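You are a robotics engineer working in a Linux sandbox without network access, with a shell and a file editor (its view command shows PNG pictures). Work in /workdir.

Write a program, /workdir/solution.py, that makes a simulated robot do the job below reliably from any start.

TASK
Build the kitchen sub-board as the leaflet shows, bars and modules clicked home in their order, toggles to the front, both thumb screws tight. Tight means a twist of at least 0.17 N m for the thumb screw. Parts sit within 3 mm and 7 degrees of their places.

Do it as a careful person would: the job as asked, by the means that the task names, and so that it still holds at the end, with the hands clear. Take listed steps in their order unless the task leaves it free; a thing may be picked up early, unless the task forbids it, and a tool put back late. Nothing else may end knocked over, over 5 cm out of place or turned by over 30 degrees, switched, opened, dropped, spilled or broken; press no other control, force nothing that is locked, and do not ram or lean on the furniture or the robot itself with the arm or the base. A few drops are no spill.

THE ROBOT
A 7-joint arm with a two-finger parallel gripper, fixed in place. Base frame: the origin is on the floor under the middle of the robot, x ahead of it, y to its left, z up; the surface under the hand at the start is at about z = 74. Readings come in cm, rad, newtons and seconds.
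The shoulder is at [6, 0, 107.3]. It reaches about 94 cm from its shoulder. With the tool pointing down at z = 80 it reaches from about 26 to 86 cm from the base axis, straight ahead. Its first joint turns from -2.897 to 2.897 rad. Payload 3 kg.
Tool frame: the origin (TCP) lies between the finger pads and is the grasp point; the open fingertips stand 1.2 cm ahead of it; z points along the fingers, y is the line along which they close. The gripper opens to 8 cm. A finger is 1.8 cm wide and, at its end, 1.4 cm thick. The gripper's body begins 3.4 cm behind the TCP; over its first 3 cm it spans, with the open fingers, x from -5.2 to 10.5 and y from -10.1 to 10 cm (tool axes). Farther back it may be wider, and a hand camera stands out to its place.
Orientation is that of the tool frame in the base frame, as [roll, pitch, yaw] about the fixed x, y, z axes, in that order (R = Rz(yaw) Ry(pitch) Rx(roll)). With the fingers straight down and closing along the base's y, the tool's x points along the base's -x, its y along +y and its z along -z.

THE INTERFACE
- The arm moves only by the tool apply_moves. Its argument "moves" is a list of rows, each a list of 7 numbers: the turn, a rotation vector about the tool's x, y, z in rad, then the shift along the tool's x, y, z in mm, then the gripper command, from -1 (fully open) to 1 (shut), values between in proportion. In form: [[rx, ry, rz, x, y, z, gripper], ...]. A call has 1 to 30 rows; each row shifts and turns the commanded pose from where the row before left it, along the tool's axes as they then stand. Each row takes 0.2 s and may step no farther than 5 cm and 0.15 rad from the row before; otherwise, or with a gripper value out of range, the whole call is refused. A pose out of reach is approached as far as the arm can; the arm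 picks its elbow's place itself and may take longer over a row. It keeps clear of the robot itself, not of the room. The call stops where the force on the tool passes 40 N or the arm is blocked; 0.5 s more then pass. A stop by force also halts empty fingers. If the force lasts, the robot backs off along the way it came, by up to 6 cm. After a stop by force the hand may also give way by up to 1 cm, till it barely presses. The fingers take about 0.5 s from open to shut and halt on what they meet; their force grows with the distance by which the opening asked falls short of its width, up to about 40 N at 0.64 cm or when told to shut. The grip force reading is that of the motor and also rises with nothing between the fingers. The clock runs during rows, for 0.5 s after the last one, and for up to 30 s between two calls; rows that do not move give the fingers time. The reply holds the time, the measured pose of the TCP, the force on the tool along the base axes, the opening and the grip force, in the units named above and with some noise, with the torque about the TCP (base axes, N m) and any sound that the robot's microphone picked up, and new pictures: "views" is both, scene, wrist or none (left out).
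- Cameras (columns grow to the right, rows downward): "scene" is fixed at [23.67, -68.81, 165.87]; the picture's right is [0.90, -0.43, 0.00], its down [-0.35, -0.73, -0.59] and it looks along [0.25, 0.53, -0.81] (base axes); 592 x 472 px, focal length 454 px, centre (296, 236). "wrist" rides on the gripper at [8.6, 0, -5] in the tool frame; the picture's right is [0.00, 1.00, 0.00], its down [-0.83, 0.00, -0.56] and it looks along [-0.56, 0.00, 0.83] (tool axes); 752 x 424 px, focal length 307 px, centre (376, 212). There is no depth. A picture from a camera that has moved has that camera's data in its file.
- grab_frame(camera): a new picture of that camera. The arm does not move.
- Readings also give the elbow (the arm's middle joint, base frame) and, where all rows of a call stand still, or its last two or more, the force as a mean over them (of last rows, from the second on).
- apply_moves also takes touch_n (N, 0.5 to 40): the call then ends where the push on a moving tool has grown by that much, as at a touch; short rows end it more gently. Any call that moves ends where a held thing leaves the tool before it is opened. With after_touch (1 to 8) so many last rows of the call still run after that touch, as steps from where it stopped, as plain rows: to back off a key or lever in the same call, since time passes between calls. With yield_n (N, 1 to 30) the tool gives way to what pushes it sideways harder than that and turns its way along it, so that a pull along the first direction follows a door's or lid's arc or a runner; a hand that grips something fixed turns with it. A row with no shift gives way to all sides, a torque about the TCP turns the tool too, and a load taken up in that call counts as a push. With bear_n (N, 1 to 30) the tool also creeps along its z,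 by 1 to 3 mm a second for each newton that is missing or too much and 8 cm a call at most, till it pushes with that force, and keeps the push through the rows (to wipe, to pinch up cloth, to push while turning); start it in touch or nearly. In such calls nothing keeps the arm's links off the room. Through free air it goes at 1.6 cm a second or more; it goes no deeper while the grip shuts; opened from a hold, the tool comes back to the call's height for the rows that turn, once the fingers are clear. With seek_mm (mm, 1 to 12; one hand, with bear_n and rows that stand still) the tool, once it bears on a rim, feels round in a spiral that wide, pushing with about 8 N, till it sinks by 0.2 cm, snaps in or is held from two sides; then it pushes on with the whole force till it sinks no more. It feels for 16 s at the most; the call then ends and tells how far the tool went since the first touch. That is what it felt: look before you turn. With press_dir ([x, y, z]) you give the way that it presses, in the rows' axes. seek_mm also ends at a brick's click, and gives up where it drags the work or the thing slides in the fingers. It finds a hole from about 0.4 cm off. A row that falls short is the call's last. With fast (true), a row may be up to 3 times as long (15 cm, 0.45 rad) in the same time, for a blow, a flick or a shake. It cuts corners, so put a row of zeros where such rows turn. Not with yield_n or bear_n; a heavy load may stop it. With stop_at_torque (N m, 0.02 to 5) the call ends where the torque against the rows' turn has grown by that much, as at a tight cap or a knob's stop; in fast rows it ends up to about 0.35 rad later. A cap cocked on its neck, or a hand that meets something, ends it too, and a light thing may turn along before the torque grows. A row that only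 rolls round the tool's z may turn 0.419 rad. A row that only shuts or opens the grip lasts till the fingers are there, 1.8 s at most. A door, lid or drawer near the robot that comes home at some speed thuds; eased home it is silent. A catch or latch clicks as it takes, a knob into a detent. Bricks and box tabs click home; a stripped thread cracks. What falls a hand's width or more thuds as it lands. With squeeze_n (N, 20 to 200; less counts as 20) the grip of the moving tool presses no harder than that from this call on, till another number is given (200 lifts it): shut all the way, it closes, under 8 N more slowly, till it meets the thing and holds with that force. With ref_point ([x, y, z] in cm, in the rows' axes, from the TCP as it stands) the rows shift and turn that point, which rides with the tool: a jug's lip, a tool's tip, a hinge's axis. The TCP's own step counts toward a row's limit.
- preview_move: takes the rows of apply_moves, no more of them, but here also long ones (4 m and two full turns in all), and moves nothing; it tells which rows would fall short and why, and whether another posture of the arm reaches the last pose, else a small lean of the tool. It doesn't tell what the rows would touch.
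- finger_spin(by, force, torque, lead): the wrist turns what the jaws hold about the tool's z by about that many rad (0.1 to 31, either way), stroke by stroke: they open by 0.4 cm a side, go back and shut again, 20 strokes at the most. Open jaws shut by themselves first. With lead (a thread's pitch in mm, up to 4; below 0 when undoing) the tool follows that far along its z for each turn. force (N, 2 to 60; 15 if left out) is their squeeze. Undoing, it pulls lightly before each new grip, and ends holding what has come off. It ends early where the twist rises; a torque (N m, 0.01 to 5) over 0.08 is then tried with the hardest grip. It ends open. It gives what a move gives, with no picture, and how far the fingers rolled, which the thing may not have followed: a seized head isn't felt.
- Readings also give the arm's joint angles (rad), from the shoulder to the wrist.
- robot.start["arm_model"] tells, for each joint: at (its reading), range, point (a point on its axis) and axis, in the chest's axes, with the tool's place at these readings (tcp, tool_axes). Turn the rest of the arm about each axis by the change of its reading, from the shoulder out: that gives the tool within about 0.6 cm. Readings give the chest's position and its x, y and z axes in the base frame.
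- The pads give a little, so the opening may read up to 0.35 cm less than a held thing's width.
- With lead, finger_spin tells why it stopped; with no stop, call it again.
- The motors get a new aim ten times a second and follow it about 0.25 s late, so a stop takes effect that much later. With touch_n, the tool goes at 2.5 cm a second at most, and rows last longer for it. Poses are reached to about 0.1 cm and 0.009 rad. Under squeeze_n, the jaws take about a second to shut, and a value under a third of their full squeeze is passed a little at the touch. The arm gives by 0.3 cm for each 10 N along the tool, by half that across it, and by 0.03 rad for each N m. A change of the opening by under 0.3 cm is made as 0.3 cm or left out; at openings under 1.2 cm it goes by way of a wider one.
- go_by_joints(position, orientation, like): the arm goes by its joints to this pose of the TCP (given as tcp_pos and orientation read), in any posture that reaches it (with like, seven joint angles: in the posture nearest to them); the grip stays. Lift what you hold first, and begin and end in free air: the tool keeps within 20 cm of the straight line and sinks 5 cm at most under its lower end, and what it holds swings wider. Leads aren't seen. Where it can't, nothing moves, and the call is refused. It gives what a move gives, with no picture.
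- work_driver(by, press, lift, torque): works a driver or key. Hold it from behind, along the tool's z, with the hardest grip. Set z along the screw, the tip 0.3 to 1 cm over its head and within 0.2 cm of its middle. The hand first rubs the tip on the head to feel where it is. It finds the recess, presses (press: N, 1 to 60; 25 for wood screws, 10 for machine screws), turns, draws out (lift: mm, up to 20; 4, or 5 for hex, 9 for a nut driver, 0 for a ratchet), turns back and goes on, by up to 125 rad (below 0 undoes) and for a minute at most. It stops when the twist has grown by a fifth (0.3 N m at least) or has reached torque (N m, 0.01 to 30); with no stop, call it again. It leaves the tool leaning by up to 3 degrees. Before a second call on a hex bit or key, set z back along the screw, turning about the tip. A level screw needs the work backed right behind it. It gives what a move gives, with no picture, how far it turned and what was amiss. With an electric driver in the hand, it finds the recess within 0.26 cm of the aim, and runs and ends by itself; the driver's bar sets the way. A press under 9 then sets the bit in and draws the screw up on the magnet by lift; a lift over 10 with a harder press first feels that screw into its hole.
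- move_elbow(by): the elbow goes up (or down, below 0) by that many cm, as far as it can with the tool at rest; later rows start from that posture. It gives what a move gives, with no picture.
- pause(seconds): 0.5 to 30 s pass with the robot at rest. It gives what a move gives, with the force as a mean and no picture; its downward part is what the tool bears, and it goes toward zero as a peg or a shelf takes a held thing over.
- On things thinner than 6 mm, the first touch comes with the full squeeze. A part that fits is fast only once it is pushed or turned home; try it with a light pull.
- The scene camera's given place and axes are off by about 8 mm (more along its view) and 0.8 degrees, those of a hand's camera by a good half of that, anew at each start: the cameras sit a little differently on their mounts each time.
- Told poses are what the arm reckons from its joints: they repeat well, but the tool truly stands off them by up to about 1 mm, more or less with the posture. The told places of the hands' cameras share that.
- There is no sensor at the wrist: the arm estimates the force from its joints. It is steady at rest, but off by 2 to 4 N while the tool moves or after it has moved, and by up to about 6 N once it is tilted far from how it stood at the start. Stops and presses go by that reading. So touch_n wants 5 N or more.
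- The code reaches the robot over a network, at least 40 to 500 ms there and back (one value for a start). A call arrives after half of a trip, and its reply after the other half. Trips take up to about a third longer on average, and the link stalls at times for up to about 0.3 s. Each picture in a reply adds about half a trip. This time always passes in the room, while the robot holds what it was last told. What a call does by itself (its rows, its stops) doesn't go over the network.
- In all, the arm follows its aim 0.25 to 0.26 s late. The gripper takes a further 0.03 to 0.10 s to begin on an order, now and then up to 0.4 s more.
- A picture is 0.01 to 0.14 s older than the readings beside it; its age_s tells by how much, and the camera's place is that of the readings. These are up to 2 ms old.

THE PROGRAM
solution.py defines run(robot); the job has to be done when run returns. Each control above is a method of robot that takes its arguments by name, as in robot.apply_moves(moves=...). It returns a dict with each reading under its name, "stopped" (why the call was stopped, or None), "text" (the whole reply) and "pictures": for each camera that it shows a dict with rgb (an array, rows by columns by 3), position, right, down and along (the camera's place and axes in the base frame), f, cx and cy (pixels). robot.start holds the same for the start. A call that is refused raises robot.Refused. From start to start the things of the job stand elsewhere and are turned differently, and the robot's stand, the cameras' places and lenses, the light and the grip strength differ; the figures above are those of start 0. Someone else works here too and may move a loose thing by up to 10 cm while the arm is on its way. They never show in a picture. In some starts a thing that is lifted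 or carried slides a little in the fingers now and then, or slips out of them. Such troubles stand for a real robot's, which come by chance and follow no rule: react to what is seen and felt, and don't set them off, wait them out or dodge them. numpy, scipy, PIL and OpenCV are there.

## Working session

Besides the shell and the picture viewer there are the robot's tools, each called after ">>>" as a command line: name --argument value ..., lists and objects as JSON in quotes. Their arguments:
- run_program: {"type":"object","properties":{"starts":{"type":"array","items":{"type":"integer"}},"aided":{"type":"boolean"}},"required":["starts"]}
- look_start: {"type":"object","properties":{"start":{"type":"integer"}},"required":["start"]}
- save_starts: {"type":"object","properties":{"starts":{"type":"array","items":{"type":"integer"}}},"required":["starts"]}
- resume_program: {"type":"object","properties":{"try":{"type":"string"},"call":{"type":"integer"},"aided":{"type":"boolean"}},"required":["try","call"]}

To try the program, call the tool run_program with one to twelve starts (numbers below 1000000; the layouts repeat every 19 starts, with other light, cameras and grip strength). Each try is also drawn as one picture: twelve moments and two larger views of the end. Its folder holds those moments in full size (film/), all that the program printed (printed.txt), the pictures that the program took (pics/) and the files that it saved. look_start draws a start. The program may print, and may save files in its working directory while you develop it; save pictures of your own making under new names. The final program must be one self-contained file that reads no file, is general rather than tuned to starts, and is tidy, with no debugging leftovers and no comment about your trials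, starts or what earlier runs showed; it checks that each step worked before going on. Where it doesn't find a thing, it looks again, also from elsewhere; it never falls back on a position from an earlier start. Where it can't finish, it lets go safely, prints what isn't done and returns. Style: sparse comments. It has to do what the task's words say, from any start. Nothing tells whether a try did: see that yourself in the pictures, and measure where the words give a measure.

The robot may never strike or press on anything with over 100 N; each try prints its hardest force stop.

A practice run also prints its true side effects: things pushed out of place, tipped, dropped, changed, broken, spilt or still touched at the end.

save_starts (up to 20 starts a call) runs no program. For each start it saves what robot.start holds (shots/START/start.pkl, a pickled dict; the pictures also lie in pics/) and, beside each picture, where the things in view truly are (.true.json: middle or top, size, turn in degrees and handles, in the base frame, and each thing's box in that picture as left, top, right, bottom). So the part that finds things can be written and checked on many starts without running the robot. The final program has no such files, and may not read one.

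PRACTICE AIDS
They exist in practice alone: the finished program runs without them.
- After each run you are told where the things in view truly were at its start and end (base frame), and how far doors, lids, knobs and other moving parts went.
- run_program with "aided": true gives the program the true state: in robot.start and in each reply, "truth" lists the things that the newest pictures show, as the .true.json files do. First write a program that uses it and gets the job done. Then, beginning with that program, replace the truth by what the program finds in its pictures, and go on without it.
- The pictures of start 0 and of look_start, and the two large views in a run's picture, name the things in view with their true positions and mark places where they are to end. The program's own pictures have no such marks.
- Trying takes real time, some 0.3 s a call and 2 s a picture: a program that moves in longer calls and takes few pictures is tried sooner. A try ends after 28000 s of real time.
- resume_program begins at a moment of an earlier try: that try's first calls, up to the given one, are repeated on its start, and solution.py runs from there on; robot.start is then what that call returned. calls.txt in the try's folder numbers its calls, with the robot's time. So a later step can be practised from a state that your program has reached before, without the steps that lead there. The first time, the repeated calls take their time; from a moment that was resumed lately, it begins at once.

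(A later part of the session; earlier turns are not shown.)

```bash
cd /workdir/dev; export OMP_NUM_THREADS=1 OPENBLAS_NUM_THREADS=1; python sv.py 042_start9 0262_,0265_,0282_,0311_,0316_,0319_,0335_ 90 2.5 raw && cp /workdir/v/t.png /workdir/v/t2.png; python sv.py 042_start9 0262_,0265_,0282_,0311_,0316_,0319_,0335_ 90 2.5; cat d_find.py
```

```text
# ---------------------------------------------------------------- finding things

class Plan:
    """The pictures laid onto level planes over a patch of the table."""

    def __init__(self, views, frame, half, cell):
        self.views, self.cell = views, cell
        self.corner = frame @ pose((-half[0], -half[1], 0))
        self.size = int(2 * half[0] / cell), int(2 * half[1] / cell)
        self.maps = {}

    def lay(self, view, image, height):
        plane = inv(view.camera) @ shifted(self.corner, Z * height)
        lens = np.array([[view.f, 0, view.centre[0]], [0, view.f, view.centre[1]], [0, 0, 1]])
        H = lens @ np.c_[plane[:3, :2] * self.cell, plane[:3, 3]]
        laid = cv2.warpPerspective(image, H, self.size, flags=cv2.WARP_INVERSE_MAP | cv2.INTER_LINEAR)
        ahead = H[2, 0] * np.arange(self.size[0]) + H[2, 1] * np.arange(self.size[1])[:, None] + H[2, 2]
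        return laid * np.where(ahead > 2, (30 / np.maximum(ahead, 15)) ** 2, 0).astype(np.float32)

    def share(self, colour, height):
        """How much the views show that colour at each spot, and under None how well they see the spot."""
        key = colour, round(height / self.cell)
        if key not in self.maps:
            total = sum(self.lay(v, v.clear if colour is None else v.clear * v.odds[colour] / 255, key[1] * self.cell)
                        for v in self.views)
            self.maps[key] = total if colour is None else total / (self.share(None, height) + 0.005)
        return self.maps[key]

    def cells(self, points):
        return carry(inv(self.corner), points)[..., :2] / self.cell

    def footprint(self, shape, T):
        mask = np.zeros(self.size[::-1], np.uint8)
        cv2.fillConvexPoly(mask, cv2.convexHull(np.round(self.cells(carry(T, shape.corners))).astype(np.int32)), 1)
        return mask > 0

    def table(self):
        wood = cv2.morphologyEx((self.share(WOOD, 0) > 0.6).astype(np.uint8), cv2.MORPH_OPEN, np.ones((9, 9)))
        return cv2.fillConvexPoly(np.zeros_like(wood), cv2.convexHull(cv2.findNonZero(wood)), 1) > 0

    def spots(self):
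        """A grid of points on the table, each with its distance from the edge."""
        inside = ndimage.distance_transform_edt(np.pad(self.table(), 1))[1:-1, 1:-1] * self.cell
        stride = int(2.5 / self.cell)
        rows, columns = (stride * k for k in np.nonzero(inside[::stride, ::stride]))
        return np.c_[carry(self.corner, np.c_[columns, rows, 0 * rows] * self.cell)[:, :2], inside[rows, columns]]

    def guesses(self, kind, rest, count, taken=False, swing=np.pi):
        """The likeliest poses of a kind that rests so, with scores up to 1."""
        groups, anchor = stencil(kind.shape, rest)
        found = self.share(groups[0][0], anchor[2])
        stride = 2 if kind.shape.radius > 3 else 1
        rows, columns = (stride * k for k in np.nonzero(((found > 0.3) & np.logical_not(taken))[::stride, ::stride]))
        if not len(rows):
            return []
        turns = np.arange(-swing, swing, np.clip(0.5 / kind.shape.radius, 0.07, 0.17))
        scores = np.ones((len(turns), len(rows)), np.float32)
        pad = int(2 * kind.shape.radius / self.cell) + 8
        width = self.size[0] + 2 * pad
        index = (rows + pad) * width + columns + pad
        padded = {}
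        for colour, weight, points in groups:
            total = np.zeros_like(scores)
            for x, y, z in points - (anchor[0], anchor[1], 0):
                key = colour, round(z / self.cell)
                if key not in padded:
                    seen = self.share(None, z) > 0.005
                    value = self.share(colour, z) if colour >= 0 else 1 - self.share(-colour, z)
                    padded[key] = np.pad(np.where(seen, value, 0.4), pad, constant_values=0.4).ravel()
                spot = (x + 1j * y) * np.exp(1j * turns) / self.cell
                step = (np.round(spot.imag) * width + np.round(spot.real)).astype(int)
                total += padded[key][index + step[:, None]]
            scores *= (total / len(points) + 0.02) ** weight
        best, turn = scores.max(0), turns[scores.argmax(0)]
        out = []
        while len(out) < count and best.max() > 0.3:
            k = best.argmax()
            T = self.corner @ flat(columns[k] * self.cell, rows[k] * self.cell, 0, turn[k]) \
                @ pose((-anchor[0], -anchor[1], 0)) @ rest
            out.append((float(best[k]), T))
            best[np.hypot(rows - rows[k], columns - columns[k]) * self.cell < 0.45 * kind.shape.radius + 0.5] = 0
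        return out


def stencil(shape, rest):
    """Spots on a shape's top by colour, rarest first, and spots around it (under minus its main colour)."""
    step = np.clip(shape.radius / 20, 0.12, 0.25) if shape.radius < 20 else 1.2
    line = np.arange(-shape.radius - 2, shape.radius + 2, step)
    spots = np.stack(np.meshgrid(line, line), 2)
    eye = np.array([0, 0, 3000.0])
    rays = np.c_[spots.reshape(-1, 2) / eye[2], -np.ones(len(line) ** 2)]
    depth, colour = shape.cast(carry(inv(rest), eye), rays @ rest[:3, :3])
    height, colour = (eye[2] - depth).reshape(len(line), -1), colour.reshape(len(line), -1)
    gap, nearest = ndimage.distance_transform_edt(colour < 0, return_indices=True)
    points = np.dstack([spots, height[tuple(nearest)]])
    areas = sorted(((colour == c).sum(), c) for c in np.unique(colour) if 0 <= c < OTHER)
    areas = [(area, c) for area, c in areas if area > max(0.3 / step ** 2, 0.005 * areas[-1][0])]
    weights = np.array([area for area, _ in areas]) ** 0.25

    def some(mask):
        return points[mask][np.random.default_rng(0).permutation(mask.sum())[:40]]

    groups = [(c, 0.6 * w / weights.sum(), some(colour == c)) for (_, c), w in zip(areas, weights)]
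    margin = 0.3 + 0.03 * shape.radius
    groups.append((-areas[-1][1], 0.4, some((gap * step > margin) & (gap * step < 2 * margin + step))))
    inner = ndimage.distance_transform_edt(colour == areas[0][1]) - 0.01 * np.linalg.norm(spots, axis=2)
    return groups, points[np.unravel_index(inner.argmax(), inner.shape)]


def views_of(views, point, count):
    """The nearest views that have the point in the clear."""
    good = [v for v in views if sample(v.clear, v.project(point[None]))[0] > 0.5]
    return sorted(good, key=lambda v: np.linalg.norm(v.camera[:3, 3] - point))[:count]


LEVEL, FREE, SNUG = (1, 1, 1e-5, 1e-6, 1e-6, 0.3), (1, 1, 1, 0.3, 0.3, 0.3), (0.15, 0.15, 0.3, 0.02, 0.02, 0.02)


def support_of(misses, weight):
    return float((np.minimum(weight / 0.25, 1) * np.exp(-(misses / 0.9) ** 2)).mean())


def refine(shape, T, views, others=(), reaches=(6, 3, 1.5), spread=LEVEL, frame=None):
    """Fits a pose to the edges in the views; also gives the share of its edges that were met.
    `spread` is how far it may shift and turn in `frame` (by default level, at its middle)."""
    frame, x = pose(carry(T, shape.middle)) if frame is None else frame, np.zeros(6)
    local = inv(frame) @ T

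    def moved(step):
        return frame @ pose(step[:3], rot(step[3:])) @ local

    def misses(step):
        now = moved(step)
        return np.concatenate([m.misses(now) for m in matches])

    for reach in reaches:
        matches = [v.match(shape, moved(x), others, reach) for v in views]
        weight = np.concatenate([m.weight for m in matches] + [[]])
        if len(weight) < 12:
            return T, 0.0
        x = robust_fit(misses, weight, spread, reach / 2.5, x)
    return moved(x), support_of(misses(x), weight)


def pixels_of(view, bodies, most=2500):
    corners = np.vstack([view.project(carry(T, shape.corners)) for shape, T in bodies])
    low = np.maximum(corners.min(0), 0).astype(int)
    high = np.minimum(corners.max(0) + 1, view.clear.shape[::-1]).astype(int)
    stride = max(1, int(np.sqrt(np.prod(np.maximum(high - low, 0)) / most)))
    high = np.maximum(high, low)
    rows, columns = (k.ravel() for k in np.mgrid[low[1]:high[1]:stride, low[0]:high[0]:stride])
    return np.c_[columns, rows][view.clear[rows, columns] > 0], stride


def agreement(shape, T, views, others=(), unseen=0.0):
    """How well the pixels that the shape should fill have its colours (0 to 1); `unseen` if there are hardly any.
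    Pixels next to another colour count little, since blur mixes them."""
    hits, counts = np.zeros(OTHER + 1), np.zeros(OTHER + 1)
    for view in views:
        uv, stride = pixels_of(view, [(shape, T)])
        _, colour, owner = view.cast([(shape, T)] + list(others), uv)
        painted = np.zeros(np.array(view.clear.shape) + stride, np.uint8)
        painted[uv[:, 1], uv[:, 0]] = colour
        colour, (u, v) = colour[owner == 0], uv[owner == 0].T
        inner = np.all([painted[v + a, u + b] == colour for a, b in itertools.product((-stride, stride), repeat=2)], 0)
        weight = np.where(inner, 1, 0.1 * stride)
        hits += np.bincount(colour, weight * view.odds[colour, v, u] / 255, OTHER + 1)
        counts += np.bincount(colour, weight, OTHER + 1)
    weights = counts[:OTHER] ** 0.4
    if counts.sum() < (150 if unseen else 1):
        return unseen
    return float((weights * hits[:OTHER] / (counts[:OTHER] + 1e-6)).sum() / (weights.sum() + 1e-6))


def preference(first, second, views, others=(), most=12000):
    """Area in cm2 that speaks for the first body against the second where they would look different."""
    total = 0.0
    for view in views:
        uv, stride = pixels_of(view, [first, second], most)
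        (depth, a, _), (_, b, _) = (view.cast([body] + list(others), uv) for body in (first, second))
        differ = (a != b) & np.isfinite(depth)
        u, v = uv[differ].T
        lead = view.odds[a[differ], v, u] / 255 - view.odds[b[differ], v, u] / 255
        total += lead @ (depth[differ] * stride / view.f) ** 2
    return total


PAD_EDGES = [((0.875, 4.25, 0.935), (0.875, 4.7, 0.935)), ((0.875, 4.94, -0.4), (0.875, 4.94, 0.9)),
             ((-0.7, 4.803, -0.6), (0.7, 4.803, -0.6)), ((-0.801, 4.1, -0.6), (-0.801, 4.7, -0.6))]


def align_pads(views, mount):
    """Shifts the hand camera's mount (in place) until the dark pads of the open fingers show where they should."""
    view, grey = views[0], np.median([v.image.mean(2) for v in views], axis=0)
    steps, lines = np.arange(-9, 9.1, 0.25), []
    for ends, side in itertools.product(PAD_EDGES, (-1, 1)):
        points = np.vstack([np.linspace(*ends, 12), (0.5, 4.5, -0.2)]) * (1, side, 1)
        uv = view.project(points, CAMERA @ mount)
        normal = unit(uv[-2] - uv[0])[::-1] * (1, -1)
        normal *= np.sign(normal @ (uv[0] - uv[-1]))
        profile = sample(grey, uv[:-1, None] + steps[:, None] * normal).mean(0)
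        rise = profile[4:] - profile[:-4]
        peak = np.maximum(rise - rise.max() / 2, 0) * (np.abs(np.arange(len(rise)) - rise.argmax()) < 8)
        lines.append((points[5], uv[5] + normal * (peak @ steps[2:-2]) / (peak.sum() + 1e-9), normal))
    points, found, normals = map(np.array, zip(*lines))

    def misses(step):
        return ((view.project(points, CAMERA @ shifted(mount, step)) - found) * normals).sum(1)

    step = None
    for scale in (4, 1):
        step = robust_fit(misses, np.full(len(points), 20), (0.1,) * 3, scale, step)
    note('pads', 10 * step, misses(step))  # dev
    mount[:] = shifted(mount, step)


def calibrate(case, views, mount, reaches, play=0.7):
    """Fits the case's pose and the hand camera's mount (in place) together; `play` bounds the shift at the fingers."""
    first, x = mount.copy(), np.zeros(12)

    def unpack(step):
        return (shifted(turned(case, step[3:6], case[:3, 3]), step[:3]),
                inv(CAMERA) @ pose(step[6:9], rot(step[9:])) @ CAMERA @ first)

    def misses(step):
        T, fix = unpack(step)
        return np.concatenate([m.misses(T, m.view.told @ fix) for m in matches])

    for reach in reaches:
        matches = [v.match(CASE.shape, unpack(x)[0], (), reach) for v in views]
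        weight = np.concatenate([m.weight for m in matches])
        x = robust_fit(misses, weight, (1, 1, 0.1, 0.001, 0.001, 0.05) + (play,) * 3 + (0.02,) * 3, reach / 2.5, x)
        mount[:] = unpack(x)[1]
    return unpack(x)[0], support_of(misses(x), weight)


def find_leaflet(case, views):
    """Finds the leaflet by its picture of the row that is to be built, then by its outline."""
    plan = Plan(views, case @ pose((0, 28, 0)), (55, 20), 0.15)
    best = None, 0.0
    for _, guess in plan.guesses(LEGEND, shifted(LEGEND.resting(LEGEND.ups[0]), 3.75 * Z), 3, swing=0.7):
        guess = refine(LEGEND.shape, guess, views, reaches=(3, 2))[0] @ pose((-15.11, 10.56, 0))
        found = refine(LEAFLET.shape, guess, views, (), (20, 14, 9, 5, 2.5), (1, 1, 0.1, 0.003, 0.003, 0.1))
        best = max(best, found, key=lambda fit: fit[1])
    return best


def appraise(kind, T, views, others, spread=LEVEL):
    """Fits a guess; gives its merit (0 to 1, less if few views show it) and pose."""
    near = views_of(views, carry(T, kind.shape.middle), 5 if spread is LEVEL else 6)
    reach = (7 if spread is FREE else 4) * (1 if kind.shape.radius < 8 else 2)
    T, support = refine(kind.shape, T, near, others, (reach, max(4, 0.6 * reach), 2.5, 1.5), spread)
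    return (min(1, len(near) / 2.5) * support * agreement(kind.shape, T, near, others) if support > 0.2 else 0.0), T


def polish(kind, fit, views, others):
    """Tries nearby poses, in case the fit has caught on the wrong edges."""
    for _ in range(3):
        merit, T = fit
        middle = carry(T, kind.shape.middle)
        level = [axis * (1, 1, 0) for axis in T[:3, :3].T if abs(axis[2]) < 0.75]
        starts = [shifted(T, axis * by) for axis in level for by in (-1.2, -0.5, 0.5, 1.2)]
        if kind.shape.radius < 3:
            starts += [turned(T, Z * by, middle) for by in np.arange(1, 10) * np.pi / 5]
        fit = max([fit] + [appraise(kind, start, views, others) for start in starts], key=lambda f: f[0])
        if fit[0] < merit + 0.03:
            break
    return fit


def facing(kind, T, views, others):
    """Of the poses that differ only in their marks the likelier, and the area in cm2 that speaks for it."""
    other = T @ kind.alike
    near = views_of(views, carry(T, kind.shape.middle), 12)
    vote = preference((kind.shape, T), (kind.shape, other), near, others)
    return (T, vote) if vote > 0 else (other, -vote)


def overlaps(shape, T, others):
    inner = carry(T, shape.middle + 0.7 * ((shape.lo + shape.hi)[:shape.solids] / 2 - shape.middle))
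    return any((np.abs(carry(inv(S), inner) - s.middle) < (s.high - s.low) / 2).all(1).any()
               for s, S in others if s is not BLOCK.shape)


def search(kind, plan, others, count, taken=False):
    """The best poses for that many things of a kind, with their merits."""
    for shape, T in others:
        if shape is not BLOCK.shape:
            taken = taken | plan.footprint(shape, T)
    fits = [appraise(kind, T, plan.views, others) for k, rest in enumerate(kind.rests())
            for _, T in plan.guesses(kind, rest, count + (1 if k > 2 else 4 if kind.shape.radius > 2.5 else 8), taken)]
    found = []
    for fit in sorted(fits, key=lambda f: -f[0]):
        around = list(others) + [(kind.shape, T) for _, T in found]
        if len(found) < count and fit[0] > 0.08 and not overlaps(kind.shape, fit[1], around):
            fit = polish(kind, fit, plan.views, around) if fit[0] < 0.6 else fit
            if fit[0] > 0.28 and not overlaps(kind.shape, fit[1], around):
                found.append(fit)
    return found


def block_under(screws, views, others):
    """The wooden block, from the screws that stand in it."""
    best = None, 0.3
    for T in screws:
        for turn in np.arange(0, 2 * np.pi, 0.15):
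            guess = flat(*T[:2, 3], TABLE, turn) @ pose((HOLES[0], 0, 0))
            near = views_of(views, guess[:3, 3], 5)
            best = max(best, refine(BLOCK.shape, guess, near, others, (3, 1.5)), key=lambda fit: fit[1])
    return best
```

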